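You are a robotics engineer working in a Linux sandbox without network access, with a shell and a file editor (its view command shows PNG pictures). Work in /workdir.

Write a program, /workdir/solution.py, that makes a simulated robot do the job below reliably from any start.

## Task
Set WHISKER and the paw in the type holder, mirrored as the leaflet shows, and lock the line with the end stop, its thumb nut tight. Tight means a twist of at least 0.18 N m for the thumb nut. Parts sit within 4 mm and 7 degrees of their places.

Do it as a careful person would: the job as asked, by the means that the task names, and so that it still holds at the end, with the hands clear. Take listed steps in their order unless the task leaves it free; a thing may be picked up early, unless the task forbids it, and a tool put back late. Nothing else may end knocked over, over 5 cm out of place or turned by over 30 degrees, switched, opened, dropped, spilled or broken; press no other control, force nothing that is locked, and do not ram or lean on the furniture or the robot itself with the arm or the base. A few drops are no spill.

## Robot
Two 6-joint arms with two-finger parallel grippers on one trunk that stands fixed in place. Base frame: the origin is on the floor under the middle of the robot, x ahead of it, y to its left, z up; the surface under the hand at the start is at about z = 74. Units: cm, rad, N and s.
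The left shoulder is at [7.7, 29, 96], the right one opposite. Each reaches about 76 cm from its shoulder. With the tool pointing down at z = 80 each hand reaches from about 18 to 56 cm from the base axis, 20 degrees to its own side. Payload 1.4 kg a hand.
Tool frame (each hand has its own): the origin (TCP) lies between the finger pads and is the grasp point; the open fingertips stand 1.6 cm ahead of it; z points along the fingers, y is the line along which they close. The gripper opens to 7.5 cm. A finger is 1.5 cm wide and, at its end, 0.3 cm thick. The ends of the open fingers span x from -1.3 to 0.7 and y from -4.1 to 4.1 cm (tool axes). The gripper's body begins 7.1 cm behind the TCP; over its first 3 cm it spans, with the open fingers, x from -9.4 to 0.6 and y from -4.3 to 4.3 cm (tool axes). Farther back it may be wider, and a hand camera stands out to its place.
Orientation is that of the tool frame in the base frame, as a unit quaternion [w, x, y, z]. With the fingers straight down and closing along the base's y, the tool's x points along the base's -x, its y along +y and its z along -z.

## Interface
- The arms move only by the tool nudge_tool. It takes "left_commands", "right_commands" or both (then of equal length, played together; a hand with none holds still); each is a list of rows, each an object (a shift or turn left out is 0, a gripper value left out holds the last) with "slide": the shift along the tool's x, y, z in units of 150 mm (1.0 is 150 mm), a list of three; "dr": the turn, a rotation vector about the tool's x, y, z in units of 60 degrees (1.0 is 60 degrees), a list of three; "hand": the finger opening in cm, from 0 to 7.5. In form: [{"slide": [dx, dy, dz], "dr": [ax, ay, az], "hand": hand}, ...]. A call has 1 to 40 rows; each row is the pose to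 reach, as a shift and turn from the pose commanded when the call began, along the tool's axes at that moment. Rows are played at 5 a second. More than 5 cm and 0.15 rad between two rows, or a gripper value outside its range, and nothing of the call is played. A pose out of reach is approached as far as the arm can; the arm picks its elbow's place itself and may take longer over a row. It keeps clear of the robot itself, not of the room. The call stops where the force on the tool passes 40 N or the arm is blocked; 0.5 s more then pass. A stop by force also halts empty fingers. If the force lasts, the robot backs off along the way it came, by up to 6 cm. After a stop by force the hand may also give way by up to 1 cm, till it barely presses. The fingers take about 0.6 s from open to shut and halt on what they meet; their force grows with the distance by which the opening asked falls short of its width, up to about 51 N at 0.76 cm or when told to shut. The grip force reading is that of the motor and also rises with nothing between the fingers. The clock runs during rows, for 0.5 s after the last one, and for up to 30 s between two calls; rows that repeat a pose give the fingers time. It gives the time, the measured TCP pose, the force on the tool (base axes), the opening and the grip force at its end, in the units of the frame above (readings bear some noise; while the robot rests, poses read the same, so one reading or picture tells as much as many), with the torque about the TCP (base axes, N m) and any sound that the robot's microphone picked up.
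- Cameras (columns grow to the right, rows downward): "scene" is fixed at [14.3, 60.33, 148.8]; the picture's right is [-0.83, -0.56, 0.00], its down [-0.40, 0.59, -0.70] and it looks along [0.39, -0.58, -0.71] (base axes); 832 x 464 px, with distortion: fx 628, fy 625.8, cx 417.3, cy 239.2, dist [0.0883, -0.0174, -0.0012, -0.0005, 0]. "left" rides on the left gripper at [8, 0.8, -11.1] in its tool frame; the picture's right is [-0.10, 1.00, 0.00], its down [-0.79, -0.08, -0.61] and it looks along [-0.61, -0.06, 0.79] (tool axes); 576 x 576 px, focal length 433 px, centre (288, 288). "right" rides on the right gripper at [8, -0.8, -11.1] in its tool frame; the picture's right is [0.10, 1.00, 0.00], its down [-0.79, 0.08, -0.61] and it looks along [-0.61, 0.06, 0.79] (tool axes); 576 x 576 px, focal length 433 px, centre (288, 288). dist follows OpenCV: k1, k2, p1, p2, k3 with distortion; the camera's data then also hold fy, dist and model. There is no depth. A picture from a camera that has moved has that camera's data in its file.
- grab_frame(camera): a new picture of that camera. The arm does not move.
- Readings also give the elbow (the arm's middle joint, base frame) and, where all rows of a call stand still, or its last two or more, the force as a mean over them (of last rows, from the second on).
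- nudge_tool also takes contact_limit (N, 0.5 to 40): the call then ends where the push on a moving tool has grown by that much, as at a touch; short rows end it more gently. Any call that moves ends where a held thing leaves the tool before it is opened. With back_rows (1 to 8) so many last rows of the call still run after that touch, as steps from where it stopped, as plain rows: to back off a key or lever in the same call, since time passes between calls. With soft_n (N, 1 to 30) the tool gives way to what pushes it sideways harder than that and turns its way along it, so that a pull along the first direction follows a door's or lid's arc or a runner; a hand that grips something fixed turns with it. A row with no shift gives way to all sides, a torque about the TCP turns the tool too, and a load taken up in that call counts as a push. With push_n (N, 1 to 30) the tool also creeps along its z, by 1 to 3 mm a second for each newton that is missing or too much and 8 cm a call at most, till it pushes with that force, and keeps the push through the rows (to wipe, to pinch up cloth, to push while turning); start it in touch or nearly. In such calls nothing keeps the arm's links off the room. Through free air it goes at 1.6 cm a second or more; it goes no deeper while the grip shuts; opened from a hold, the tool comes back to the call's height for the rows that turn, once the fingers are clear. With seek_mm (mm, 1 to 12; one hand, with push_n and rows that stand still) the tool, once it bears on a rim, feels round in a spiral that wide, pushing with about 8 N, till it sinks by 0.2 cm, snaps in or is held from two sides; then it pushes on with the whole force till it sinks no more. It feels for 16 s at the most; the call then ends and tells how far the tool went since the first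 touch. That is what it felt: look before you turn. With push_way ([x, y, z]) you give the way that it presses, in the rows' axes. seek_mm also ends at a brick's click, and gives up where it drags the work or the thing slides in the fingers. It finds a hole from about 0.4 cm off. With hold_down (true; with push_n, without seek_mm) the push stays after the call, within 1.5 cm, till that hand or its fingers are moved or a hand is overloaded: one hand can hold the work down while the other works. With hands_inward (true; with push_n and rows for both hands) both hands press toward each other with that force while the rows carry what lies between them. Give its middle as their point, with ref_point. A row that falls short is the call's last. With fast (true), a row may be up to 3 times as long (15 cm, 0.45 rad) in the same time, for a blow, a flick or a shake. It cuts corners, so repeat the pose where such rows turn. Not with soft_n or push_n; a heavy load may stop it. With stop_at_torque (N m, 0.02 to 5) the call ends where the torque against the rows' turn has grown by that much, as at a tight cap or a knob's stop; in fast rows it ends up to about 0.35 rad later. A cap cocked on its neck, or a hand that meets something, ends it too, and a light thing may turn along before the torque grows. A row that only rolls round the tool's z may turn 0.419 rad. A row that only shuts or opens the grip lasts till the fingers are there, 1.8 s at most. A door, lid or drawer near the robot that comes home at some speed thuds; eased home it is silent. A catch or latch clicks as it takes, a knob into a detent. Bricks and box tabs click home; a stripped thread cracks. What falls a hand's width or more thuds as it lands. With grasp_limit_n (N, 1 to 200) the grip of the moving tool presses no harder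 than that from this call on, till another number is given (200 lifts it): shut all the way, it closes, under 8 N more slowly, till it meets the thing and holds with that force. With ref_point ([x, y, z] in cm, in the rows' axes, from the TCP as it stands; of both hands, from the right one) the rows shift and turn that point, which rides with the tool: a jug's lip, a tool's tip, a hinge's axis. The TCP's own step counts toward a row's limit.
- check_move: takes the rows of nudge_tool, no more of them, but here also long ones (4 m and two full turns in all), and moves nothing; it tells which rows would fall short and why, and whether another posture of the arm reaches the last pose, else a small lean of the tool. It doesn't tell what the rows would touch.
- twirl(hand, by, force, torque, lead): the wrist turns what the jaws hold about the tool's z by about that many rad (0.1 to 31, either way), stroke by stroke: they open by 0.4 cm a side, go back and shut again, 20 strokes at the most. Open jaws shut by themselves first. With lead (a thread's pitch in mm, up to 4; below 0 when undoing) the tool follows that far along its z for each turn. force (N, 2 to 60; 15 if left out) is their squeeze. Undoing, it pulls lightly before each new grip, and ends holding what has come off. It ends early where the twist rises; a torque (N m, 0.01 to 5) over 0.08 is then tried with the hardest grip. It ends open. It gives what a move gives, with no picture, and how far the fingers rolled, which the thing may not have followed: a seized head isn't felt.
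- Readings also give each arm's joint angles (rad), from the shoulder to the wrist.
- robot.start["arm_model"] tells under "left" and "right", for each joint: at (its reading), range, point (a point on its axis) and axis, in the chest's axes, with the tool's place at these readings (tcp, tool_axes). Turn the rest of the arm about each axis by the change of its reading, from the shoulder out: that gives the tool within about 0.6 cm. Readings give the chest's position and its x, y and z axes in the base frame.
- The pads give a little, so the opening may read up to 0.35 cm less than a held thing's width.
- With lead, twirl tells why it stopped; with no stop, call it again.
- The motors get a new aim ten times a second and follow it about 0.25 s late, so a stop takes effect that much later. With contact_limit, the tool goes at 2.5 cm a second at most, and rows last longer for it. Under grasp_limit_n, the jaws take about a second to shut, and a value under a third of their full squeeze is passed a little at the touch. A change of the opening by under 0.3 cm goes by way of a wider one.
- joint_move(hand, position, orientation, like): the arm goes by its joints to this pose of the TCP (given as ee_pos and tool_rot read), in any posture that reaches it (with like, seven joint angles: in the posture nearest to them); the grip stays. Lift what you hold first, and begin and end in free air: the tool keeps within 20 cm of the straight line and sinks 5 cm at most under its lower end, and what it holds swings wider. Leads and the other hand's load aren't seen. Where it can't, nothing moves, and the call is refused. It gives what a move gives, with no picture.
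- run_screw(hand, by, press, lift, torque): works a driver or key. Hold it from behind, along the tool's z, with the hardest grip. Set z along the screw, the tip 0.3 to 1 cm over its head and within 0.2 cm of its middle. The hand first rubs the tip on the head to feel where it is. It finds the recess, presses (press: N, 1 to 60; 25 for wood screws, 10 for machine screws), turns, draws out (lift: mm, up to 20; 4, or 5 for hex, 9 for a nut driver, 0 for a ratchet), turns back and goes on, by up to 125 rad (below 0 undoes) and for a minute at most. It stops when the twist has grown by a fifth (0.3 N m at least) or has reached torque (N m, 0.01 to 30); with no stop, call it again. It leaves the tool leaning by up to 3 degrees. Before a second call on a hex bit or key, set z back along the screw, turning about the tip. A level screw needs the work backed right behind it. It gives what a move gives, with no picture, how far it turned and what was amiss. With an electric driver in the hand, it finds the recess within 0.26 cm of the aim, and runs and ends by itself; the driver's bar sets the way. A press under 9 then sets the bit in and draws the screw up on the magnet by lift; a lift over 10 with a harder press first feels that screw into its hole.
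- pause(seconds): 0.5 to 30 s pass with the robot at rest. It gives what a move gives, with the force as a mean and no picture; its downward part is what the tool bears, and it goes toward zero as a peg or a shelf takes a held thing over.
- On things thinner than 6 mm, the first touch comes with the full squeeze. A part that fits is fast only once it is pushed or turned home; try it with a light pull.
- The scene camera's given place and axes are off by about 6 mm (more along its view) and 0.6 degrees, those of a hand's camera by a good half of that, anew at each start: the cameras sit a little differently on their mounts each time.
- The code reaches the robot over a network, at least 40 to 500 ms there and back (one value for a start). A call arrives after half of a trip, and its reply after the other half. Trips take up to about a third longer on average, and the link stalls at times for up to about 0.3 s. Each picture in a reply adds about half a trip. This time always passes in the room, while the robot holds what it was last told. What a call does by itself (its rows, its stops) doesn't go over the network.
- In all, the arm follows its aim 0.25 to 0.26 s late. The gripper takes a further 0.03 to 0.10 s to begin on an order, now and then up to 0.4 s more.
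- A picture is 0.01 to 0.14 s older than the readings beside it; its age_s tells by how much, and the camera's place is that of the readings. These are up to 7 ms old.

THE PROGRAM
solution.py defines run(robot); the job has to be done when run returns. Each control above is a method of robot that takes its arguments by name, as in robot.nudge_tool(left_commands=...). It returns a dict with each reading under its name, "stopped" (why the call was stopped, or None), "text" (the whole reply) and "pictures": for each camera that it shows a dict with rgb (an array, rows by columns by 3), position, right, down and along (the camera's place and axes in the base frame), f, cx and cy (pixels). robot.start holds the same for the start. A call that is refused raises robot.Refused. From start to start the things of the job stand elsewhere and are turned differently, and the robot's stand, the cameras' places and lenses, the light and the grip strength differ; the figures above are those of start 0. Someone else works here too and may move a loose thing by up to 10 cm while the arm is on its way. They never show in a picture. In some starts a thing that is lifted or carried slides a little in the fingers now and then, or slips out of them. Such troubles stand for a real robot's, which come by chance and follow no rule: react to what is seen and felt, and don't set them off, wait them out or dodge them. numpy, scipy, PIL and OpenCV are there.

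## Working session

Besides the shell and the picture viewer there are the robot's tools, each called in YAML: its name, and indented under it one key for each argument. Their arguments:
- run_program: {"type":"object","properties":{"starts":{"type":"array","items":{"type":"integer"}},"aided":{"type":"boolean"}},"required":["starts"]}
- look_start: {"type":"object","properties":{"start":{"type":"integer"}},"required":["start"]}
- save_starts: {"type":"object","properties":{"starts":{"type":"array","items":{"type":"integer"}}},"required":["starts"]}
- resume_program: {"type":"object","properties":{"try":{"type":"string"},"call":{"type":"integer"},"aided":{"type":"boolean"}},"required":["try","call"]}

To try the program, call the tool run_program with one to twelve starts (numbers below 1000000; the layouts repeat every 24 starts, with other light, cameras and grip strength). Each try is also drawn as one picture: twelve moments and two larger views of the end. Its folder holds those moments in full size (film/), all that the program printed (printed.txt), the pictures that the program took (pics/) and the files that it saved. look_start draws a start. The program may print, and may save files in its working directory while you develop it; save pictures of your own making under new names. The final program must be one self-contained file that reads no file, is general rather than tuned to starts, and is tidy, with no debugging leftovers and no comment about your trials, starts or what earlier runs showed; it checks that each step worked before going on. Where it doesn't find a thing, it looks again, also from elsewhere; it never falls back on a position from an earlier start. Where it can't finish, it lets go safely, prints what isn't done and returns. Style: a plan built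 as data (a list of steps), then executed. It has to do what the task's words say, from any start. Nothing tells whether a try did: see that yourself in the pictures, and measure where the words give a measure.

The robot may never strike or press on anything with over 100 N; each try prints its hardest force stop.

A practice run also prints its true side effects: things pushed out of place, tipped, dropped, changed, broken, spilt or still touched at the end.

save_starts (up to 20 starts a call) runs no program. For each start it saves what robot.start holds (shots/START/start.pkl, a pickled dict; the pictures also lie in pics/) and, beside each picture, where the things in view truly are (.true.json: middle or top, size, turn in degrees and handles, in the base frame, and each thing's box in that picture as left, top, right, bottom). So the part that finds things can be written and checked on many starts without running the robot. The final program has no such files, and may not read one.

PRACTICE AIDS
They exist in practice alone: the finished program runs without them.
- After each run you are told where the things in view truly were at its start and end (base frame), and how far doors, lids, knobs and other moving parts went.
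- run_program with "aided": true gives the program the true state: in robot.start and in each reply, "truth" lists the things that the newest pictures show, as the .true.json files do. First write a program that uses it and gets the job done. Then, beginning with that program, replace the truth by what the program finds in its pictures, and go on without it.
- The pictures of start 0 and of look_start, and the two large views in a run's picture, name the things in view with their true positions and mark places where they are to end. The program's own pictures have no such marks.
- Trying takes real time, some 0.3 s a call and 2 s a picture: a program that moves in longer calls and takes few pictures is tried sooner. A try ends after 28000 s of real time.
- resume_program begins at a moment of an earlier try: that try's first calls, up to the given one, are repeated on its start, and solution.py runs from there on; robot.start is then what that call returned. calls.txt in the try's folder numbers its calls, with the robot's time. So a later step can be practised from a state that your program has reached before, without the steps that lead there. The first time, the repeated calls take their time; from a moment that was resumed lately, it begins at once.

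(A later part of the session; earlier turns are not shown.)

```bash
cd /workdir && cat src/c_view.py src/e_find.py
```

```text
# ---------------------------------------------------------------------------------- pictures

@dataclass
class Fit:
    """Where a thing was found, the share of its edges that is in view and of those that the picture bears
    out, and the covariance of what the picture alone tells (shift and turn about the shape's middle)."""
    pose: np.ndarray
    support: float = 0.0
    shown: float = 0.0
    cov: np.ndarray = None


class View:
    """An undistorted picture, the pose of its camera and the mask of what the own hand hides."""

    def __init__(self, picture, pose=None):
        rgb = picture["rgb"]
        self.matrix = np.array([[picture["f"], 0, picture["cx"] - 0.5],
                                [0, picture.get("fy", picture["f"]), picture["cy"] - 0.5], [0, 0, 1]])
        if picture.get("dist") is not None:
            rgb = cv2.undistort(rgb, self.matrix, np.asarray(picture["dist"], float))
        self.rgb = rgb.astype(np.float32)
        self.tone = cv2.GaussianBlur(np.log(self.rgb + 20), (0, 0), 0.6)
        self.pose = self.given_pose(picture) if pose is None else pose
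        self.free = np.ones(rgb.shape[:2], np.uint8)

    @staticmethod
    def given_pose(picture):
        pose = shift(*picture["position"])
        u, _, v = np.linalg.svd(np.c_[picture["right"], picture["down"], picture["along"]])
        pose[:3, :3] = u @ v
        return pose

    def pixels(self, points):
        p = carry(inverse(self.pose), points) @ self.matrix.T
        return p[..., :2] / np.maximum(p[..., 2:], 1e-3)

    def cover(self, points, margin=3):
        """Mask the convex solid with these corners."""
        outline = [cv2.convexHull(np.round(self.pixels(points)).astype(np.int32))]
        cv2.fillPoly(self.free, outline, 0)
        cv2.polylines(self.free, outline, True, 0, 2 * margin)

    @staticmethod
    def sample(image, pixels, mode=cv2.INTER_LINEAR):
        pixels = pixels.astype(np.float32)
        out = cv2.remap(image, pixels.reshape(len(pixels), -1, 2), None, mode)
        return out.reshape(pixels.shape[:-1] + image.shape[2:])

    def shows(self, pixels):
        return self.sample(self.free, pixels, cv2.INTER_NEAREST) > 0

    def plan(self, pose, xs, ys):
        """The colours on a grid in the x-y plane of the pose, and where they are valid."""
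        x, y = np.meshgrid(xs, ys)
        pixels = self.pixels(carry(pose, np.dstack([x, y, np.zeros_like(x)])))
        return self.sample(self.rgb, pixels), self.shows(pixels)

    def edges(self, shape, pose, index):
        """Where these edge points are in the picture, and which way their edges run there."""
        points = carry(pose, shape.points[index])
        pixels = self.pixels(points)
        along = self.pixels(points + 0.01 * shape.tangents[index] @ pose[:3, :3].T) - pixels
        return pixels, along / (np.linalg.norm(along, axis=1, keepdims=True) + 1e-9)

    @cached_property
    def edge_maps(self):
        """For eight directions: how clearly an edge runs that way near each pixel."""
        gx, gy = (cv2.Sobel(self.tone, -1, *d, scale=1 / 8) for d in ((1, 0), (0, 1)))
        contrast = np.array([np.linalg.norm(gy * np.cos(a) - gx * np.sin(a), axis=2)
                             for a in np.arange(8, dtype=np.float32) * np.pi / 8])
        strength = (contrast - np.roll(contrast, 4, axis=0)) / (contrast + 0.08) * self.free
        return ndimage.gaussian_filter(strength, (0, 1.2, 1.2))

    def scan(self, shape, poses, radius):
        """Slide the shape in each of these poses over the bench, and give the pose with the most edges."""
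        best = (-np.inf, None)
        slides = box(*[np.arange(-radius, radius + 0.01, 0.12)] * 2, (0,))
        for pose in poses:
            pixels, along = self.edges(shape, pose, shape.seen_from(carry(inverse(pose), self.pose[:3, 3]))[::2])
            middle = carry(pose, shape.middle)
            at = np.rint(pixels + (self.pixels(middle + slides) - self.pixels(middle))[:, None]).astype(int)
            at = np.clip(at, 0, np.array(self.free.shape[::-1]) - 1)
            ways = np.rint(np.arctan2(along[:, 1], along[:, 0]) * 8 / np.pi).astype(int) % 8
            scores = self.edge_maps[ways, at[..., 1], at[..., 0]].mean(1)
            if scores.max() > best[0]:
                best = scores.max(), shift(*slides[scores.argmax()]) @ pose
        return best[1]

    def edge_profiles(self, shape, pose, reach, others):
        """For the visible edge points: the picture's contrast at half pixels across each edge, and how
        far the point goes across it with a small shift and turn of the shape about its middle."""
        index = shape.seen_from(carry(inverse(pose), self.pose[:3, 3]))
        possible = len(index)
        points = carry(pose, shape.points[index])
        clear = self.shows(self.pixels(points)) if possible else np.zeros(0, bool)
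        for other, place in others:
            back = inverse(place)
            clear &= ~other.hides(carry(back, points), carry(back, self.pose[:3, 3]))
        index, points = index[clear], points[clear]
        if len(index) < 12:
            return None
        pixels, along = self.edges(shape, pose, index)
        across = along[:, ::-1] * [1, -1]
        slope = np.stack([np.sum((self.pixels(points + 0.01 * axis) - pixels) * across, 1) * 100
                          for axis in pose[:3, :3].T], 1)
        jacobian = np.c_[slope, np.cross(shape.points[index] - shape.middle, slope)]
        steps = np.arange(-2 * reach - 1, 2 * reach + 2) / 2
        line = pixels[:, None] + steps[:, None] * across[:, None]
        tone = sum(self.sample(self.tone, line + k * along[:, None]) for k in (-1.0, 0.0, 1.0)) / 3
        contrast = np.linalg.norm(tone[:, 2:] - tone[:, :-2], axis=2)
        valid = self.shows(line)
        contrast[~(valid[:, 2:] & valid[:, :-2])] = 0
        return contrast, jacobian, len(index) / possible

    def fit(self, shape, pose, spread, others=(), reach=8):
        """Lay the shape's edges on those of the picture. spread: how unsure the first guess is, as
        shifts along and turns about the shape's axes."""
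        spread = np.asarray(spread, float)
        start = pose

        def moved(vector):
            return start @ shift(*shape.middle) @ from_vector(vector) @ shift(*-shape.middle)

        vector = np.zeros(6)
        if reach > 2:
            found = self.edge_profiles(shape, pose, reach, others)
            if found is None:
                return Fit(pose)
            vector = self.search(*found[:2], spread, reach)
        for _ in range(3):
            found = self.edge_profiles(shape, moved(vector), 3, others)
            if found is None:
                return Fit(pose)
            contrast, jacobian, shown = found
            peaks, weights = self.peaks(contrast)
            change, rows = np.zeros(6), np.arange(len(peaks))
            for scale in (1.2, 0.9, 0.7, 0.6):
                misses = peaks - (jacobian @ change)[:, None]
                likely = weights / (1 + (misses / scale) ** 2) ** 2
                best = likely.argmax(1)
                weighted = jacobian.T * likely[rows, best]
                change = np.linalg.solve(weighted @ jacobian + np.diag(spread ** -2),
                                         weighted @ peaks[rows, best] - vector / spread ** 2)
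            vector = vector + change
        hits = (np.abs(misses[rows, best]) < 0.9) * weights[rows, best]
        cov = np.linalg.inv(weighted @ jacobian / 6 + np.diag([0.1] * 3 + [10.0] * 3))
        return Fit(moved(vector), float(hits.mean()), shown, cov)

    @staticmethod
    def search(contrast, jacobian, spread, reach):
        """A narrowing random search for the small move that puts the most contrast under the edges."""
        rng = np.random.default_rng(0)
        keep = rng.permutation(len(contrast))[:400]
        contrast, jacobian = contrast[keep], jacobian[keep]
        strength = contrast / (contrast + 0.08)
        strength -= ndimage.gaussian_filter1d(strength, 8, axis=1, mode="nearest")
        rows = np.arange(len(keep))
        mean, cov = np.zeros(6), np.diag(spread ** 2)
        for blur in (3.0, 2.5, 2.0, 1.5, 1.0, 0.7):
            table = np.pad(ndimage.gaussian_filter1d(strength, blur, axis=1), ((0, 0), (1, 1)))
            tries = rng.multivariate_normal(mean, cov, 1500)
            columns = np.clip(np.rint(2 * (tries @ jacobian.T + reach)).astype(int) + 1, 0, table.shape[1] - 1)
            score = table[rows, columns].mean(1) - 0.001 * np.sum((tries / spread) ** 2, 1)
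            best = tries[np.argsort(-score)[:40]]
            mean, cov = best[:10].mean(0), 1.3 * np.cov(best.T) + np.diag((0.02 * spread) ** 2)
        return mean

    @staticmethod
    def peaks(contrast):
        """The offsets in pixels and the weights of the contrast's maxima; elsewhere the weight is 0."""
        a, b, c = contrast[:, :-2], contrast[:, 1:-1], contrast[:, 2:]
        top = (b > a) & (b >= c) & (a > 0) & (c > 0)
        fine = np.where(top, 0.5 * (a - c) / np.minimum(a - 2 * b + c, -1e-9), 0)
        offsets = (np.arange(b.shape[1]) - (b.shape[1] - 1) / 2 + fine) / 2
        return offsets, top * b ** 2 / (b ** 2 + 0.04 ** 2)



# ---------------------------------------------------------------------------------- finding things

BENCH = (18.0, 86.0, -40.0, 60.0)


def grid(area, step):
    return np.arange(area[0], area[1], step), np.arange(area[2], area[3], step)


def find_mat(views):
    """The red mat's least and greatest x and y."""
    xs, ys = grid(BENCH, 0.25)
    votes = np.zeros((len(ys), len(xs)))
    for view in views:
        rgb, valid = view.plan(shift(z=TABLE), xs, ys)
        r, g, b = np.moveaxis(np.log(rgb + 5), 2, 0)
        red = (r - g > 0.17) & (g - b < 0.75 * (r - g) - 0.02)
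        distance = np.hypot(np.hypot(xs[None] - view.pose[0, 3], ys[:, None] - view.pose[1, 3]), 20)
        votes += np.where(red, 1, -1) * valid / distance ** 4
    labels, count = ndimage.label(ndimage.binary_opening(votes > 0, iterations=4))
    if count == 0:
        return None
    mat = labels == np.bincount(labels[labels > 0]).argmax()
    along, across = mat.sum(0), mat.sum(1)
    return np.r_[xs[along > 0.3 * along.max()][[0, -1]], ys[across > 0.3 * across.max()][[0, -1]]]


def guess_holder(view, area):
    """The pose, up to a half turn, of the grey patch that is most like the holder."""
    step = 0.4
    xs, ys = grid(np.add(area, [-12, 12, -12, 12]), step)
    rgb, valid = view.plan(shift(z=TABLE + 1.6), xs, ys)
    r, g, b = np.moveaxis(rgb, 2, 0)
    light = r + g + b + 30
    colour = np.maximum(r - b, 1.3 * np.abs(r - g)) / light
    grey = (np.clip(np.minimum((0.1 - colour) / 0.03, (light - 200) / 50), -1, 1) * valid).astype(np.float32)
    x, y = np.meshgrid(*[np.arange(-32, 33) * step] * 2)
    best = (-1, None)
    for yaw in np.arange(0, 180, 3) * DEG:
        out = np.maximum(np.abs(x * np.cos(yaw) + y * np.sin(yaw)) - 9.7,
                         np.abs(y * np.cos(yaw) - x * np.sin(yaw)) - 3.4)
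        inside, around = out < 0, (out > 0.3) & (out < 1.8)
        kernel = (inside / inside.sum() - around / around.sum()).astype(np.float32)
        _, score, _, (i, j) = cv2.minMaxLoc(cv2.filter2D(grey, -1, kernel)[30:-30, 30:-30])
        if score > best[0]:
            best = score, flat(xs[i + 30], ys[j + 30], yaw)
    return best[1]


def fit_holder(view, guess, others=()):
    """Fit the holder from a rough guess. others: shapes that hide it, with their poses."""
    fit = view.fit(HOLDER, guess, [0.6, 0.5, 0.6, 0.04, 0.04, 0.03], others, reach=16)
    return view.fit(HOLDER, fit.pose, [0.25, 0.15, 0.3, 0.02, 0.02, 0.01], others, reach=6)


def label_ink(view, pose):
    """How much print shows where the holder's label would be."""
    rgb, valid = view.plan(pose @ shift(z=PLATE), np.arange(-1, 6, 0.05), np.arange(-2.75, -2.3, 0.1))
    tone = np.log(rgb[..., 1] + 20)
    ripple = np.abs(tone - ndimage.gaussian_filter1d(tone, 8, axis=1))
    return float((ripple * ndimage.binary_erosion(valid, np.ones((1, 31)))).mean())


def is_brass(rgb):
    r, g, b = np.moveaxis(np.log(rgb + 5), -1, 0)
    return (g - b > 0.52) & (r - g > -0.05) & (r - g < 0.85)


def is_black(rgb):
    r, g, b = np.moveaxis(np.log(rgb + 5), -1, 0)
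    return (g - b < 0.35) & (((np.abs(r - g) < 0.15) & (np.abs(g - b) < 0.14) & (g < np.log(125))) | (g < np.log(36)))


def patches(view, area, colour, height):
    """The middles of the patches of this colour, for things of that height."""
    xs, ys = grid(area, 0.15)
    rgb, valid = view.plan(shift(z=TABLE + height / 2), xs, ys)
    mask = ndimage.binary_closing(colour(rgb) & valid, iterations=2).astype(np.float32)
    mass = cv2.GaussianBlur(mask, (0, 0), 6)
    peaks = (mass == ndimage.maximum_filter(mass, 13)) & (mass > 0.16) & (mass < 0.97)
    spots = [(xs[i], ys[j]) for j, i in zip(*np.nonzero(peaks))]
    return [spot for spot in spots if np.linalg.norm(view.pose[:3, 3] - [*spot, TABLE]) < 48]


def glyph_template(part, yaw=0.0):
    """The relief and the extent of the face on a grid of 29 x 29 points, 0.1 cm apart."""
    x, y = np.meshgrid(*[np.arange(-14, 15, dtype=np.float32) / 10] * 2)
    u, v = np.float32([x * np.cos(yaw) + y * np.sin(yaw), y * np.cos(yaw) - x * np.sin(yaw)])
    relief = cv2.remap(part.glyph, 200 + 100 * u, 200 + 100 * v, cv2.INTER_LINEAR)
    return relief.ravel(), ((np.abs(u) < part.size[0] / 2) & (np.abs(v) < DEPTH / 2)).ravel()


def correlate(pictures, reliefs, faces):
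    """The correlation of each picture with each relief within its face."""
    count = faces.sum(1)
    reliefs = (reliefs - ((reliefs * faces).sum(1) / count)[:, None]) * faces
    spread = np.maximum(pictures ** 2 @ faces.T - (pictures @ faces.T) ** 2 / count, 0) + 15 ** 2 * count
    return pictures @ reliefs.T / np.sqrt(spread * (reliefs ** 2).sum(1))


def read_glyph(view, spot, types):
    """The three types whose faces are most like what stands near this spot, each with a rough pose."""
    steps = np.arange(-26, 27) / 10
    rgb, _ = view.plan(shift(*spot, TABLE + RELIEF), steps, steps)
    windows = np.lib.stride_tricks.sliding_window_view(rgb[..., 1], (29, 29)).reshape(-1, 29 * 29)
    yaws, found = np.arange(36) * 10 * DEG, []
    for part in types:
        scores = correlate(windows, *map(np.float32, zip(*[glyph_template(part, yaw) for yaw in yaws])))
        j, i, k = np.unravel_index(scores.argmax(), (25, 25, 36))
        found.append((scores.max(), part, flat(spot[0] + (i - 12) / 10, spot[1] + (j - 12) / 10, yaws[k])))
    return [entry[1:] for entry in sorted(found, key=lambda entry: -entry[0])[:3] if entry[0] > 0.5]


def likeness(view, part, pose):
    """How well the top of the part shows there, from 0 to 1."""
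    if part.glyph is not None:
        steps = np.arange(-14, 15) / 10
        rgb, valid = view.plan(pose @ shift(z=RELIEF), steps, steps)
        relief, face = glyph_template(part)
        face = face & valid.ravel()
        if face.sum() < 40:
            return 0.0
        return float(correlate(rgb[..., 1].reshape(1, -1), relief[None], np.float32(face[None]))[0, 0])

    def colours(*circle):
        return view.sample(view.rgb, view.pixels(carry(pose, ring(*circle))))

    if part.alike == 0:
        top, hole = colours(0.8, part.size[2]), colours(0.1, part.size[2])
        dark = np.clip((0.9 - hole[:, 1].mean() / (top[:, 1].mean() + 1)) / 0.35, 0, 1)
        return float((top[:, 1] > 1.25 * top[:, 2] + 10).mean() * dark)
    return float(is_black(colours(0.65, part.size[2], 0.8)).mean() * (1 - is_black(colours(3.0, 0.7)).mean()))


def fit_part(view, part, guess, others=()):
    """Fit a part that rests on something from a rough guess. Its support includes its likeness."""
    spin = 1e-4 if part.alike == 0 else 0.06
    fit = view.fit(part.shape, guess, [0.2, 0.2, 0.25, 0.01, 0.01, spin], others, reach=7)
    if fit.support > 0:
        fit.support *= max(likeness(view, part, fit.pose), 0) ** 0.5
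    return fit


def find_parts(view, area, parts):
    """Every sight of an upright part in this picture, as (part, fit)."""
    stop, nut = parts["end stop"], parts["thumb nut"]
    types = [part for part in parts.values() if part.glyph is not None]
    guesses = [read_glyph(view, spot, types) + [(nut, view.scan(nut.shape, [flat(*spot, 0)], 1.2))]
               for spot in patches(view, area, is_brass, 2.0)]
    for spot in patches(view, area, is_black, 1.4):
        pose = view.scan(stop.shape, [flat(*spot, yaw) for yaw in np.arange(0, 360, 7.5) * DEG], 1.3)
        guesses.append([(stop, pose), (stop, pose @ turn(z=np.pi))])
    sights = [max(((part, fit_part(view, part, pose)) for part, pose in rivals), key=lambda s: s[1].support)
              for rivals in guesses]
    return [(part, fit) for part, fit in sights if fit.support > 0.58 and fit.shown > 0.8]
```

```bash
cd /workdir && cat src/d_arm.py
```

```text
# ---------------------------------------------------------------------------------- the arms

SHOULDER = np.array([6.0, 30.0, 96.0])
LINKS = np.array([26.4, 25.225, 7.4])
SHOULDER_OFFSET, ELBOW_BEND = 2.0, -1.811
WRIST_TO_TCP = np.array([4.4, 0.0, 16.63])
LOWEST = np.array([-2.58, -1.535, 0.45, -1.535, 0.035, -2.059])
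HIGHEST = np.array([3.01, 2.059, 3.054, 1.535, 3.106, 2.059])
FRICTION = np.array([0.008, 0.029, -0.020, 0.017, 0.014, 0.013])
MIRROR = np.diag([1.0, -1.0, 1.0, 1.0])
OPEN, TIP = 7.5, 1.55

# One finger in the tool's axes, with its pad at y = 0: the outline that the camera sees, and its bulk.
FINGER_LINE = np.array([(-3.83, 0, -3.0), (-1.49, 0, 0.54), (-0.48, 0, TIP), (0.6, 0, TIP), (0.6, 0.26, TIP),
                        (0.62, 0.73, -1.17), (0.65, 1.88, -4.0)])
FINGER_BULK = [np.vstack([FINGER_LINE[1:6], (-0.48, 0.26, TIP), (-2.62, 0, -1.17), (-2.62, 0.73, -1.17)]),
               np.vstack([box((-2.62, 0.62), (0, 0.73), (-1.17,)), box((-5.8, 0.7), (0, 2.8), (-6.0,))])]
FINGER_POINTS = Shape(FINGER_BULK, spacing=0.4).points
BODY_POINTS = np.vstack([Shape([box((-9.4, 0.6), (-4.5, 4.5), (-12, -7))], spacing=2).points,
                         *[ring(np.sqrt(2.4 ** 2 - z ** 2), z - 12, 8.7, 8) for z in (-2.3, -1.3, 0, 1.3, 2.3)]])


def both_fingers(points, opening):
    return [(points + [0, opening / 2, 0]) * [1, side, 1] for side in (1, -1)]


def link_angles(q):
    return np.cumsum(q[1:4]) + [-np.pi / 2, ELBOW_BEND, -np.pi / 2]


def forward(hand, q):
    """The tool's pose at these six joint angles."""
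    a = link_angles(q)
    wrist = shift(SHOULDER_OFFSET + LINKS @ np.cos(a), 0, -LINKS @ np.sin(a))
    pose = (shift(*SHOULDER) @ turn(z=-q[0]) @ wrist @ turn(y=a[2] - np.pi / 2) @ turn(x=q[4] - np.pi / 2)
            @ pointing(q[5], 0) @ shift(*WRIST_TO_TCP))
    return pose if hand == "left" else MIRROR @ pose @ MIRROR


def backward(hand, pose):
    """The joint angles for this pose of the tool, or None if it is too far."""
    if hand == "right":
        pose = MIRROR @ pose @ MIRROR
    wrist = carry(pose, -WRIST_TO_TCP) - SHOULDER
    q0 = -np.arctan2(wrist[1], wrist[0])
    r = (turn(z=q0) @ pose)[:3, :3] * [-1, 1, -1]
    pitch, roll, spin = np.arctan2(r[0, 2], r[2, 2]), -np.arcsin(r[1, 2]), np.arctan2(r[1, 0], r[1, 1])
    u = np.hypot(*wrist[:2]) - SHOULDER_OFFSET + LINKS[2] * np.sin(pitch)
    v = -wrist[2] - LINKS[2] * np.cos(pitch)
    cosine = (u * u + v * v - LINKS[0] ** 2 - LINKS[1] ** 2) / (2 * LINKS[0] * LINKS[1])
    if abs(cosine) > 1:
        return None
    bend = np.arccos(cosine)
    q1 = np.arctan2(v, u) - np.arctan2(LINKS[1] * np.sin(bend), LINKS[0] + LINKS[1] * cosine) + np.pi / 2
    q2 = bend - ELBOW_BEND - np.pi / 2
    return np.array([q0, q1, q2, pitch + np.pi - q1 - q2, roll + np.pi / 2, spin])


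def read_pose(reading, hand):
    w, x, y, z = reading[hand + "_tool_rot"]
    return shift(*reading[hand + "_ee_pos"]) @ turn(*Rotation.from_quat([x, y, z, w]).as_rotvec())


class Setback(Exception):
    """A step didn't work as meant; it may be tried again."""


class Calibration:
    """A Kalman filter over how each arm is off its readings (joint offsets, sag and the seat of the
    tool) and where the holder lies, which serves as the landmark."""
    ARM_DOUBT = np.r_[np.array([1, 2.5, 2, 2, 1.5, 2]) * DEG, np.full(3, DEG), np.full(3, 0.2), np.full(3, 0.5 * DEG)]

    def __init__(self):
        self.state = np.zeros(33)
        self.cov = np.diag(np.r_[self.ARM_DOUBT, self.ARM_DOUBT, 10, 10, 1] ** 2)
        for hand in HANDS:
            q = backward("left", shift(40, 18, 84) @ pointing(0, 0))
            self.update(lambda state: (self.tool(hand, q, state) - forward(hand, q))[:3, 3], 0.6 ** 2 * np.eye(3))

    def tool(self, hand, q, state=None):
        """Where the tool truly is at these readings."""
        flaws = (self.state if state is None else state)[15 * HANDS.index(hand):][:15]
        load = np.cumsum((np.cos(link_angles(q)) * [0.8, 0.55, 0.12])[::-1])[::-1]
        return forward(hand, q + flaws[:6] + np.r_[0, load * flaws[6:9], 0, 0]) @ from_vector(flaws[9:])

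    @property
    def holder(self):
        return flat(*self.state[30:])

    def loosen_holder(self, cm, rad, pose=None):
        self.cov[30:, 30:] += np.diag([cm, cm, rad]) ** 2
        if pose is not None:
            self.state[30:] = *pose[:2, 3], yaw_of(pose)

    def update(self, residual, noise):
        """Move the state so that this function of it comes near zero, unless that is too unlikely."""
        state = self.state
        for _ in range(2):
            now = residual(state)
            slope = np.array([residual(state + 1e-4 * step) - now for step in np.eye(len(state))]).T / 1e-4
            surprise = now + slope @ (self.state - state)
            weight = np.linalg.inv(slope @ self.cov @ slope.T + noise)
            gain = self.cov @ slope.T @ weight
            state = self.state - gain @ surprise
        self.last = surprise, surprise @ weight @ surprise
        if surprise @ weight @ surprise > 28:
            return False
        self.state, self.cov = state, self.cov - gain @ slope @ self.cov
        return True

    def see_holder(self, view, fit):
        """Learn from a sight of the holder. If it doesn't agree with the last, the holder was moved."""
        seen = inverse(view.pose) @ fit.pose @ shift(*HOLDER.middle)

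        def residual(state):
            middle = flat(*state[30:]) @ shift(*HOLDER.middle)
            return to_vector(inverse(middle) @ self.tool(view.arm.hand, view.joints, state) @ view.arm.eye @ seen)

        far = 0.009 * np.linalg.norm(seen[:3, 3])
        noise = fit.cov + np.diag([far] * 3 + [0.5 * DEG] * 3) ** 2
        if self.update(residual, noise):
            return True
        before = self.state.copy(), self.cov.copy()
        self.loosen_holder(10, 1, fit.pose)
        if self.update(residual, noise):
            return True
        self.state, self.cov = before
        return False


class Arm:
    """One arm with its hand and camera. Poses are true ones, as far as the calibration knows."""

    def __init__(self, robot, hand, calibration):
        self.robot, self.hand, self.calibration = robot, hand, calibration
        self.side = 1 if hand == "left" else -1
        self.shoulder = SHOULDER * [1, self.side, 1]
        self.take(robot.start)
        self.aim = self.joints
        self.droop = np.zeros(6)
        self.mount = inverse(read_pose(robot.start, hand)) @ View.given_pose(robot.start["pictures"][hand])
        self.eye = self.mount

    def take(self, reading):
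        self.reading = reading
        self.joints = backward(self.hand, read_pose(reading, self.hand))
        self.opening = reading[self.hand + "_grip_width"]

    @property
    def pose(self):
        return self.calibration.tool(self.hand, self.joints)

    def bearing(self, point):
        return np.arctan2(*(point - self.shoulder)[1::-1])

    def solve(self, pose, margin=0.08):
        """The readings at which the tool has this pose, or None if the arm can't take it."""
        nominal = pose
        for _ in range(3):
            q = backward(self.hand, nominal)
            if q is None:
                return None
            nominal = nominal @ inverse(self.calibration.tool(self.hand, q)) @ pose
        return q if np.all((q > LOWEST + margin) & (q < HIGHEST - margin)) else None

    def play(self, path, opening=None, **options):
        """Command these joint angles one after the other. False if the arm was stopped."""
        rows = []
        for q in path:
            last = rows[-1] if rows else self.aim
            step = to_vector(inverse(forward(self.hand, last)) @ forward(self.hand, q))
            count = int(max(np.linalg.norm(step[:3]) / 4.5, np.linalg.norm(step[3:]) / 0.135)) + 1
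            rows += list(np.linspace(last, q, count + 1)[1:])
        for first in range(0, len(rows), 40):
            back, commands = inverse(forward(self.hand, self.aim)), []
            for q in rows[first:first + 40]:
                step = to_vector(back @ forward(self.hand, q))
                commands.append({"slide": list(step[:3] / 15), "dr": list(step[3:] / (60 * DEG))})
                if opening is not None:
                    commands[-1]["hand"] = float(np.clip(opening, 0, OPEN))
            self.take(self.robot.nudge_tool(**{self.hand + "_commands": commands}, **options))
            self.aim = q
            if self.reading["stopped"] or "out of reach" in self.reading["text"]:
                self.aim = self.joints
                return False
        return True

    def line(self, q):
        """Steps at an easy pace from the last command to these readings."""
        reach = np.linalg.norm((forward(self.hand, q) - forward(self.hand, self.aim))[:3, 3])
        count = int(max(reach / 2.5, np.abs(q - self.aim).max() / 0.1)) + 1
        return np.linspace(self.aim, q + self.droop, count + 1)[1:]

    def move(self, pose, opening=None):
        """A short plain move. Friction leaves the tool up to a centimetre behind."""
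        return self.play(self.line(self.reach(pose)), opening)

    def ease(self, pose, opening=None, pace=0.4, free=True):
        """A short exact move: the commands tremble, so that the joints don't stick. pace: cm a row.
        In free air, what the joints still miss is remembered and made up for from then on."""
        q = self.reach(pose)
        count = int(np.linalg.norm((pose - self.pose)[:3, 3]) / pace) + 1
        path = np.vstack([np.linspace(self.aim, q + self.droop, count + 1)[1:], np.tile(q + self.droop, (9, 1))])
        strength = np.r_[np.full(count, 1.4), np.linspace(1.4, 0.7, 8), 0] * (-1) ** np.arange(len(path))
        done = self.play(path + np.outer(strength, FRICTION), opening)
        if done and free:
            self.droop = np.clip(self.droop + q - self.joints, -0.04, 0.04)
        return done

    def reach(self, pose):
        q = self.solve(pose, 0.02)
        if q is None:
            raise Setback(f"the {self.hand} arm can't reach a pose")
        return q

    def grip(self, opening, force=200):
        return self.play([self.aim], opening, grasp_limit_n=force)

    def look(self):
        picture = self.robot.grab_frame(camera=self.hand)["pictures"][self.hand]
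        view = View(picture)
        view.arm, view.joints = self, backward(self.hand, view.pose @ inverse(self.mount))
        view.pose = self.eye
        for bulk in FINGER_BULK:
            for finger in both_fingers(bulk, self.opening):
                view.cover(finger, 14 if self.eye is self.mount else 3)
        view.cover(box((-9.4, 0.7), (-8, 8), (-9, -6.1)), 8)
        self.aim_view(view)
        return view

    def aim_view(self, view):
        view.pose = self.calibration.tool(self.hand, view.joints) @ self.eye

    def find_fingers(self, views):
        """Learn how the camera sits from where the open fingers show in its pictures."""
        fingers, offsets = Shape([], both_fingers(FINGER_LINE, self.opening)), []
        for view in views:
            bare = copy.copy(view)
            bare.pose, bare.free = self.mount, np.ones_like(view.free)
            fit = bare.fit(fingers, np.eye(4), [0.3, 0.3, 0.3, 1e-4, 1e-4, 1e-4], reach=26)
            offsets.append(bare.fit(fingers, fit.pose, [0.1, 0.1, 0.2, 1e-4, 1e-4, 1e-4], reach=4).pose[:3, 3])
        self.eye = shift(*-np.median(offsets, axis=0)) @ self.mount
```

```bash
cd /workdir && cat src/f_bench.py src/g_hands.py exp/first.py src/z_dev.py
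```

```text
# ---------------------------------------------------------------------------------- the bench

LEAFLET_GAP, LEAFLET_LEAN = 5.0, 25 * DEG
HOVER = 6.0


class Bench:
    """What is known of the work place, and the moves and looks that keep it up to date."""

    def __init__(self, robot):
        self.calibration = Calibration()
        self.arms = [Arm(robot, hand, self.calibration) for hand in HANDS]
        self.parts = make_parts()
        self.fitted = {}
        self.mat = None
        self.active = None

    @property
    def holder(self):
        return self.calibration.holder

    @property
    def area(self):
        return self.mat + [-5, 5.5, -8, 8]

    def line(self, holder=None, but=None):
        """The shapes and poses of the parts that are in the holder."""
        holder = self.holder if holder is None else holder
        return [(part.shape, holder @ place) for part, place in self.fitted.items() if part is not but]

    def loose(self, but=None):
        return [(part.shape, part.pose) for part in self.parts.values()
                if part.pose is not None and part is not but and part not in self.fitted]

    def before_leaflet(self, points):
        """How far these points stay in front of the leaflet that leans back behind the mat."""
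        foot = (58.0 if self.mat is None else self.mat[1]) + LEAFLET_GAP
        return np.min(foot + (points[:, 2] - TABLE) * np.tan(LEAFLET_LEAN) - points[:, 0])

    def room(self, pose, opening, things):
        """The least distance of the hand in this pose from the things, the bench and the leaflet."""
        fingers = carry(pose, np.vstack(both_fingers(FINGER_POINTS, opening)))
        body = carry(pose, BODY_POINTS)
        least = min(self.before_leaflet(fingers), self.before_leaflet(body) - 1, body[:, 2].min() - TABLE - 1)
        for points, margin in ((fingers, 0), (body, 0.8)):
            points = points[points[:, 2] < TABLE + STUD_TOP + 1.5]
            for shape, place in things if len(points) else ():
                least = min(least, shape.distance(carry(inverse(place), points)) - margin)
        return least

    def travel(self, arm, pose, opening=None):
        """Bring the hand to this pose over all that stands on the bench, with the other one out of the way."""
        if self.active is not arm:
            self.park(self.arms[1 - self.arms.index(arm)])
            self.active = arm
        self.fly(arm, pose, opening)

    def fly(self, arm, pose, opening=None):
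        floor = min(pose[2, 3], TABLE + HOVER + 2.8)
        if arm.pose[2, 3] < floor - 1.5 and apart(arm.pose, pose) > 2:
            self.rise(arm, floor - arm.pose[2, 3])
        path = arm.line(arm.reach(pose))
        for i, q in enumerate(path[:-1]):
            tool = self.calibration.tool(arm.hand, q - arm.droop)
            points = carry(tool, np.vstack([BODY_POINTS, *both_fingers(FINGER_LINE, OPEN)]))
            back, up = max(0, 1.5 - self.before_leaflet(points)), max(0, floor - tool[2, 3])
            safer = arm.solve(shift(-back, 0, up) @ tool, 0.02)
            path[i] = q if safer is None else safer + arm.droop
        if not arm.play(path, opening):
            raise Setback(f"the {arm.hand} arm was stopped on its way")

    def rise(self, arm, height):
        for back in (0, 1, 2, 4):
            pose = shift(-back, 0, height) @ arm.pose
            if arm.solve(pose, 0.02) is not None:
                return arm.move(pose)
        return False

    def park(self, arm):
        pose = shift(22, 40 * arm.side, 98) @ pointing(0.5 * arm.side, 0)
        if apart(arm.pose, pose) > 4:
            self.fly(arm, pose)

    def outlook(self, arm, point, distance, heading=None):
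        """A pose from which the arm's camera has this point well in view, or None."""
        if heading is None:
            heading = arm.bearing(point)
        for farther, tilt in itertools.product((0, 6, 12, 20), (0, 15, 30, 42)):
            spot = carry(arm.eye, np.array([0, -0.34, 0.94]) * (distance + farther))
            pose = shift(*point) @ pointing(heading, tilt * DEG) @ shift(*-spot)
            if pose[2, 3] > TABLE + HOVER + 2 and arm.solve(pose, 0.15) is not None and self.room(pose, OPEN, []) > 2:
                return pose
        return None

    def gaze(self, arm, point, distance, heading=None):
        pose = self.outlook(arm, point, distance, heading)
        if pose is None:
            return None
        self.travel(arm, pose, OPEN)
        return arm.look()

    def nearest_arm(self, point):
        return min(self.arms, key=lambda arm: np.hypot(*(point - arm.shoulder)[:2]))

    def spot_holder(self, view, others=()):
        """The holder's fit in this picture, wherever it lies, or None. The calibration learns from it."""
        others = [*others, *self.line()]
        fit = fit_holder(view, self.holder, others)
        if fit.support < 0.68:
            guess = guess_holder(view, self.area)
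            if abs(wrap(yaw_of(guess) - yaw_of(self.holder))) > np.pi / 2:
                guess = guess @ turn(z=np.pi)
            rival = fit_holder(view, guess, others[:len(others) - len(self.fitted)] + self.line(guess))
            if rival.support > fit.support + 0.08 and rival.shown > 0.35:
                fit = rival
        seen = inverse(view.pose) @ fit.pose
        if fit.support < 0.56 or fit.shown < 0.15 or not self.calibration.see_holder(view, fit):
            return None
        view.arm.aim_view(view)
        fit.pose = view.pose @ seen
        return fit

    def get_to_know(self):
        """Look the bench over, find the mat and the holder, and calibrate both arms on the holder."""
        views = []
        for arm, y in zip(self.arms[::-1], (-6, 28)):
            own = [self.gaze(arm, (x, y, TABLE), 36, 0) for x in (32, 48, 63)]
            arm.find_fingers(own)
            views += own
        self.mat = find_mat(views)
        if self.mat is None:
            raise Setback("the mat wasn't found")
        sights = [(view, fit_holder(view, guess_holder(view, self.mat))) for view in views]
        view, fit = max(sights, key=lambda sight: sight[1].support * min(sight[1].shown, 0.7))
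        if fit.support < 0.56:
            raise Setback("the holder wasn't found")
        self.calibration.loosen_holder(10, 1, fit.pose)
        sights = [(view, self.spot_holder(view))]
        for arm in self.arms:
            for heading, distance in ((-60, 25), (0, 30), (60, 25)):
                middle = carry(self.holder, HOLDER.middle)
                view = self.gaze(arm, middle, distance, arm.bearing(middle) + heading * DEG)
                if view is not None:
                    sights.append((view, self.spot_holder(view)))
                    views.append(view)
        vote = 0
        for view, fit in sights:
            if fit is not None:
                other = fit_holder(view, fit.pose @ turn(z=np.pi))
                vote += fit.support - other.support + 2 * (label_ink(view, fit.pose) - label_ink(view, other.pose))
        if vote < 0:
            self.calibration.state[-1] += np.pi
        for view in views:
            view.arm.aim_view(view)
        self.mat = find_mat(views)
        self.take_stock(views)
        print('vote',round(vote,2),'mat',self.mat,'missing',[n for n,p in self.parts.items() if p.pose is None])

    def take_stock(self, views):
        """Note each loose part where it was seen best."""
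        best = {}
        for view in views:
            for part, fit in find_parts(view, self.area, self.parts):
                merit = fit.support - 0.01 * np.linalg.norm(fit.pose[:3, 3] - view.pose[:3, 3])
                if part not in self.fitted and merit > best.get(part, -1):
                    best[part], part.pose = merit, levelled(fit.pose)


# ---------------------------------------------------------------------------------- handling

@dataclass
class Grasp:
    """A way to hold a part: the tool's pose in the part's frame, the width held, and how awkward it is."""
    arm: Arm
    pose: np.ndarray
    width: float
    cost: float


def finger_span(pose, top):
    """How far along x a pad in this pose reaches at the least and the most below that height."""
    points = carry(pose, FINGER_POINTS[np.abs(FINGER_POINTS[:, 1]) < 1e-6])
    xs = points[points[:, 2] < top, 0]
    return xs.min(), xs.max()


def grasps(arms, part, headings):
    """The grasps from above with the camera looking along these headings in the part's frame."""
    tips = {"end stop": 0.75, "thumb nut": 0.45}.get(part.name, 1.15)
    for heading, tilt in itertools.product(headings, (0, 15, 30, 42, -15)):
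        across = part.alike != 0 and abs(np.sin(heading)) > 0.5
        length, width = part.size[1::-1] if across else part.size[:2]
        pose = pointing(0, tilt * DEG)
        pose = shift(z=tips - carry(pose, FINGER_LINE)[:, 2].min()) @ pose
        offset = -np.mean(finger_span(pose, tips + 0.65))
        if part.glyph is not None and not across:
            low, high = finger_span(pose, RELIEF)
            offset = min(offset, length / 2 - high) if np.cos(heading) > 0 else max(offset, -length / 2 - low)
        if np.abs(carry(pose, FINGER_LINE[2:4])[:, 0].mean() + offset) > length / 2 - 0.15:
            continue
        for arm in arms:
            yield Grasp(arm, turn(z=heading) @ shift(offset) @ pose, width, (tilt / 20) ** 2 + 0.3 * (tilt < 0))


class Hands:
    """Picks parts up and puts them down."""

    def __init__(self, bench):
        self.bench = bench

    def effort(self, grasp, pose, things, spare):
        """How awkward the grasp is on a part in this pose, with the fingers opened by spare; inf if it won't do."""
        tool = pose @ grasp.pose
        low, high = (grasp.arm.solve(shift(z=z) @ tool, 0.09) for z in (0, TABLE + HOVER - pose[2, 3]))
        if low is None or high is None or self.bench.room(tool, grasp.width + spare, things) < 0.15:
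            return np.inf
        tight = np.maximum(0.35 - np.minimum(high - LOWEST, HIGHEST - high), 0).sum()
        return grasp.cost + 3 * tight + 0.15 * abs(low[5])

    def loose_effort(self, grasp, part, pose):
        bench = self.bench
        return self.effort(grasp, pose, [*bench.loose(part), (HOLDER, bench.holder), *bench.line()], 1.2)

    def find_near(self, arm, part, radius):
        """Take a picture and find the part near where it is thought to be."""
        view = arm.look()
        yaws = [0] if part.alike == 0 or radius < 1 else np.arange(-15, 16, 5) * DEG
        guess = view.scan(part.shape, [part.pose @ turn(z=yaw) for yaw in yaws], radius)
        flips = [0, np.pi] if part.alike == 1 else [0]
        fit = max((fit_part(view, part, guess @ turn(z=yaw)) for yaw in flips), key=lambda fit: fit.support)
        d=to_vector(inverse(part.pose)@fit.pose); print('  near',part.name,'%.2f %.2f'%(fit.support,fit.shown),d[:3],d[3:]/DEG)
        if fit.support < 0.6 or fit.shown < 0.4:
            part.pose = None
            self.bench.take_stock([view])
            raise Setback(f"the {part.name} isn't where it was")
        part.pose = levelled(fit.pose, fit.pose[2, 3])

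    def pick(self, part, grasp):
        """Take the part and lift it. Gives its pose in the tool's frame."""
        arm, bench = grasp.arm, self.bench
        bench.travel(arm, shift(z=HOVER) @ levelled(part.pose) @ grasp.pose, OPEN)
        planned = part.pose
        self.find_near(arm, part, 2.0)
        if abs(wrap(yaw_of(part.pose) - yaw_of(planned))) > 0.5:
            raise Setback(f"the {part.name} faces another way")
        arm.ease(shift(z=1.9) @ part.pose @ grasp.pose, grasp.width + 2.4, pace=1.0)
        self.find_near(arm, part, 0.5)
        arm.ease(part.pose @ grasp.pose, grasp.width + 1.2)
        held = inverse(arm.pose) @ part.pose
        arm.grip(0, 20)
        d=to_vector(grasp.pose@held); print('  grip',arm.opening,d[:3],d[3:]/DEG)
        if abs(arm.opening - grasp.width + 0.1) > 0.35:
            raise Setback(f"the fingers missed the {part.name}")
        arm.ease(shift(z=1.5) @ arm.pose, pace=0.6)
        bench.rise(arm, HOVER - 1.5)
        return self.check_hold(arm.look(), part, inverse(grasp.pose))

    def check_hold(self, view, part, held):
        """The pose of the part between the fingers, as the picture shows it."""
        tool = view.pose @ inverse(view.arm.eye)
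        across = np.abs(held[1, :3])
        spread = np.r_[0.25 - 0.2 * across, (0.008 + 0.04 * across)]
        fit = view.fit(part.shape, tool @ held, spread, reach=14)
        d=to_vector(inverse(tool@held)@fit.pose); print('  hold %.2f %.2f'%(fit.support,fit.shown),d[:3],d[3:]/DEG)
        if fit.support < 0.5:
            raise Setback(f"the {part.name} isn't in the hand as it should be")
        return inverse(tool) @ fit.pose

    def sight_holder(self, arm, part, held):
        """Take a picture, and give the poses of the holder and of the part in the hand."""
        view = arm.look()
        held = self.check_hold(view, part, held)
        before=self.bench.holder
        fit = self.bench.spot_holder(view, [(part.shape, view.pose @ inverse(arm.eye) @ held)])
        if fit is None:
            raise Setback("the holder isn't where it was")
        d=to_vector(inverse(before)@fit.pose); e=to_vector(inverse(part.place)@inverse(fit.pose)@view.pose@inverse(arm.eye)@held)
        print('  holder %.2f %.2f'%(fit.support,fit.shown),d[:3],d[3:]/DEG,'sd',np.sqrt(np.diag(fit.cov))[:3],'part at',e[:3],e[3:]/DEG)
        return fit.pose, held

    def insert(self, part, arm, held):
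        bench = self.bench
        gap = 0.6 if part.glyph is not None else 0.0
        holder = bench.holder

        def tool(height, back=gap):
            return holder @ shift(-back, 0, height) @ part.place @ inverse(held)

        bench.travel(arm, tool(HOVER - PLATE))
        holder, held = self.sight_holder(arm, part, held)
        above = RAIL_TOP - PLATE + 0.35 if gap else STUD_TOP - part.place[2, 3] + 0.3
        for height in (above + 1.4, above, above):
            arm.ease(tool(height), pace=0.8)
            holder, held = self.sight_holder(arm, part, held)
        if part.alike == 0:
            return holder, held
        arm.ease(tool(0.1 if gap else 0.4), pace=0.2, free=False)
        holder, held = self.sight_holder(arm, part, held)
        if gap:
            arm.ease(tool(0.05, -0.08), pace=0.15, free=False)
            holder, held = self.sight_holder(arm, part, held)
        arm.grip(arm.opening + 1.0)
        arm.ease(shift(z=1.8) @ arm.pose, pace=0.6)
        arm.move(shift(z=3.5) @ arm.pose, OPEN)
        bench.calibration.loosen_holder(0.2, 0.02)
        bench.fitted[part] = part.place
        view = arm.look()
        fit = bench.spot_holder(view)
        own = fit_part(view, part, fit.pose @ part.place, [(HOLDER, fit.pose), *bench.line(fit.pose, part)])
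        e=to_vector(inverse(fit.pose@part.place)@own.pose); print('  SET',part.name,'%.2f %.2f'%(own.support,fit.support),e[:3],e[3:]/DEG)

def direct(hands,part):
    bench=hands.bench; out=[]
    for g in grasps(bench.arms,part,(0,np.pi) if part.alike else np.arange(12)*30*DEG):
        goal=bench.holder@part.place
        for k in range(max(part.alike,1) if part.alike else 12):
            src=part.pose@turn(z=k*(np.pi if part.alike else 30*DEG))
            c=hands.loose_effort(g,part,src)
            if c<np.inf: c+=hands.effort(g,goal@shift(-0.6 if part.glyph is not None else 0),[*bench.loose(part)],1.0)
            if c<np.inf: out.append((c,g,src))
    return min(out,key=lambda o:o[0]) if out else None
def run(robot):
    bench=Bench(robot); hands=Hands(bench); bench.get_to_know()
    for name in ('W','H','I','end stop'):
        part=bench.parts[name]; o=direct(hands,part)
        if o is None: print(name,'no direct way'); continue
        c,g,part.pose=o; print(name,g.arm.hand,'cost %.1f'%c,'tilt %.0f'%(np.arccos(-g.pose[2,2])/DEG),'side',np.sign(g.pose[0,0]))
        held=hands.pick(part,g); hands.insert(part,g.arm,held)


import pickle as _pickle, traceback as _tb
class _Rec:
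    def __init__(s, robot):
        s._r = robot; s.start = robot.start; s.Refused = robot.Refused; s.log = [('start', {}, s._slim(robot.start))]
    @staticmethod
    def _slim(r):
        r = dict(r)
        if 'pictures' in r: r['pictures'] = {c: {k: v for k, v in p.items() if k != 'rgb'} for c, p in r['pictures'].items()}
        return r
    def __getattr__(s, name):
        def f(**kw):
            try: r = getattr(s._r, name)(**kw)
            except s.Refused as e:
                s.log.append((name, kw, {'refused': str(e)})); raise
            s.log.append((name, kw, s._slim(r)))
            if r.get('stopped') or 'out of reach' in r.get('text', ''):
                print('   !!', len(s.log) - 1, r.get('stopped'), [x for x in r['text'].split('\n') if not x.startswith(('left_', 'right_', 'chest', 't:'))])
            return r
        return f
_run = run
def run(robot):
    global _rec
    _rec = _Rec(robot)
    np.set_printoptions(precision=2, suppress=True, linewidth=200)
    try: _run(_rec)
    except Exception: print(_tb.format_exc()[-1500:])
    finally: _pickle.dump(_rec.log, open('log.pkl', 'wb'))
```

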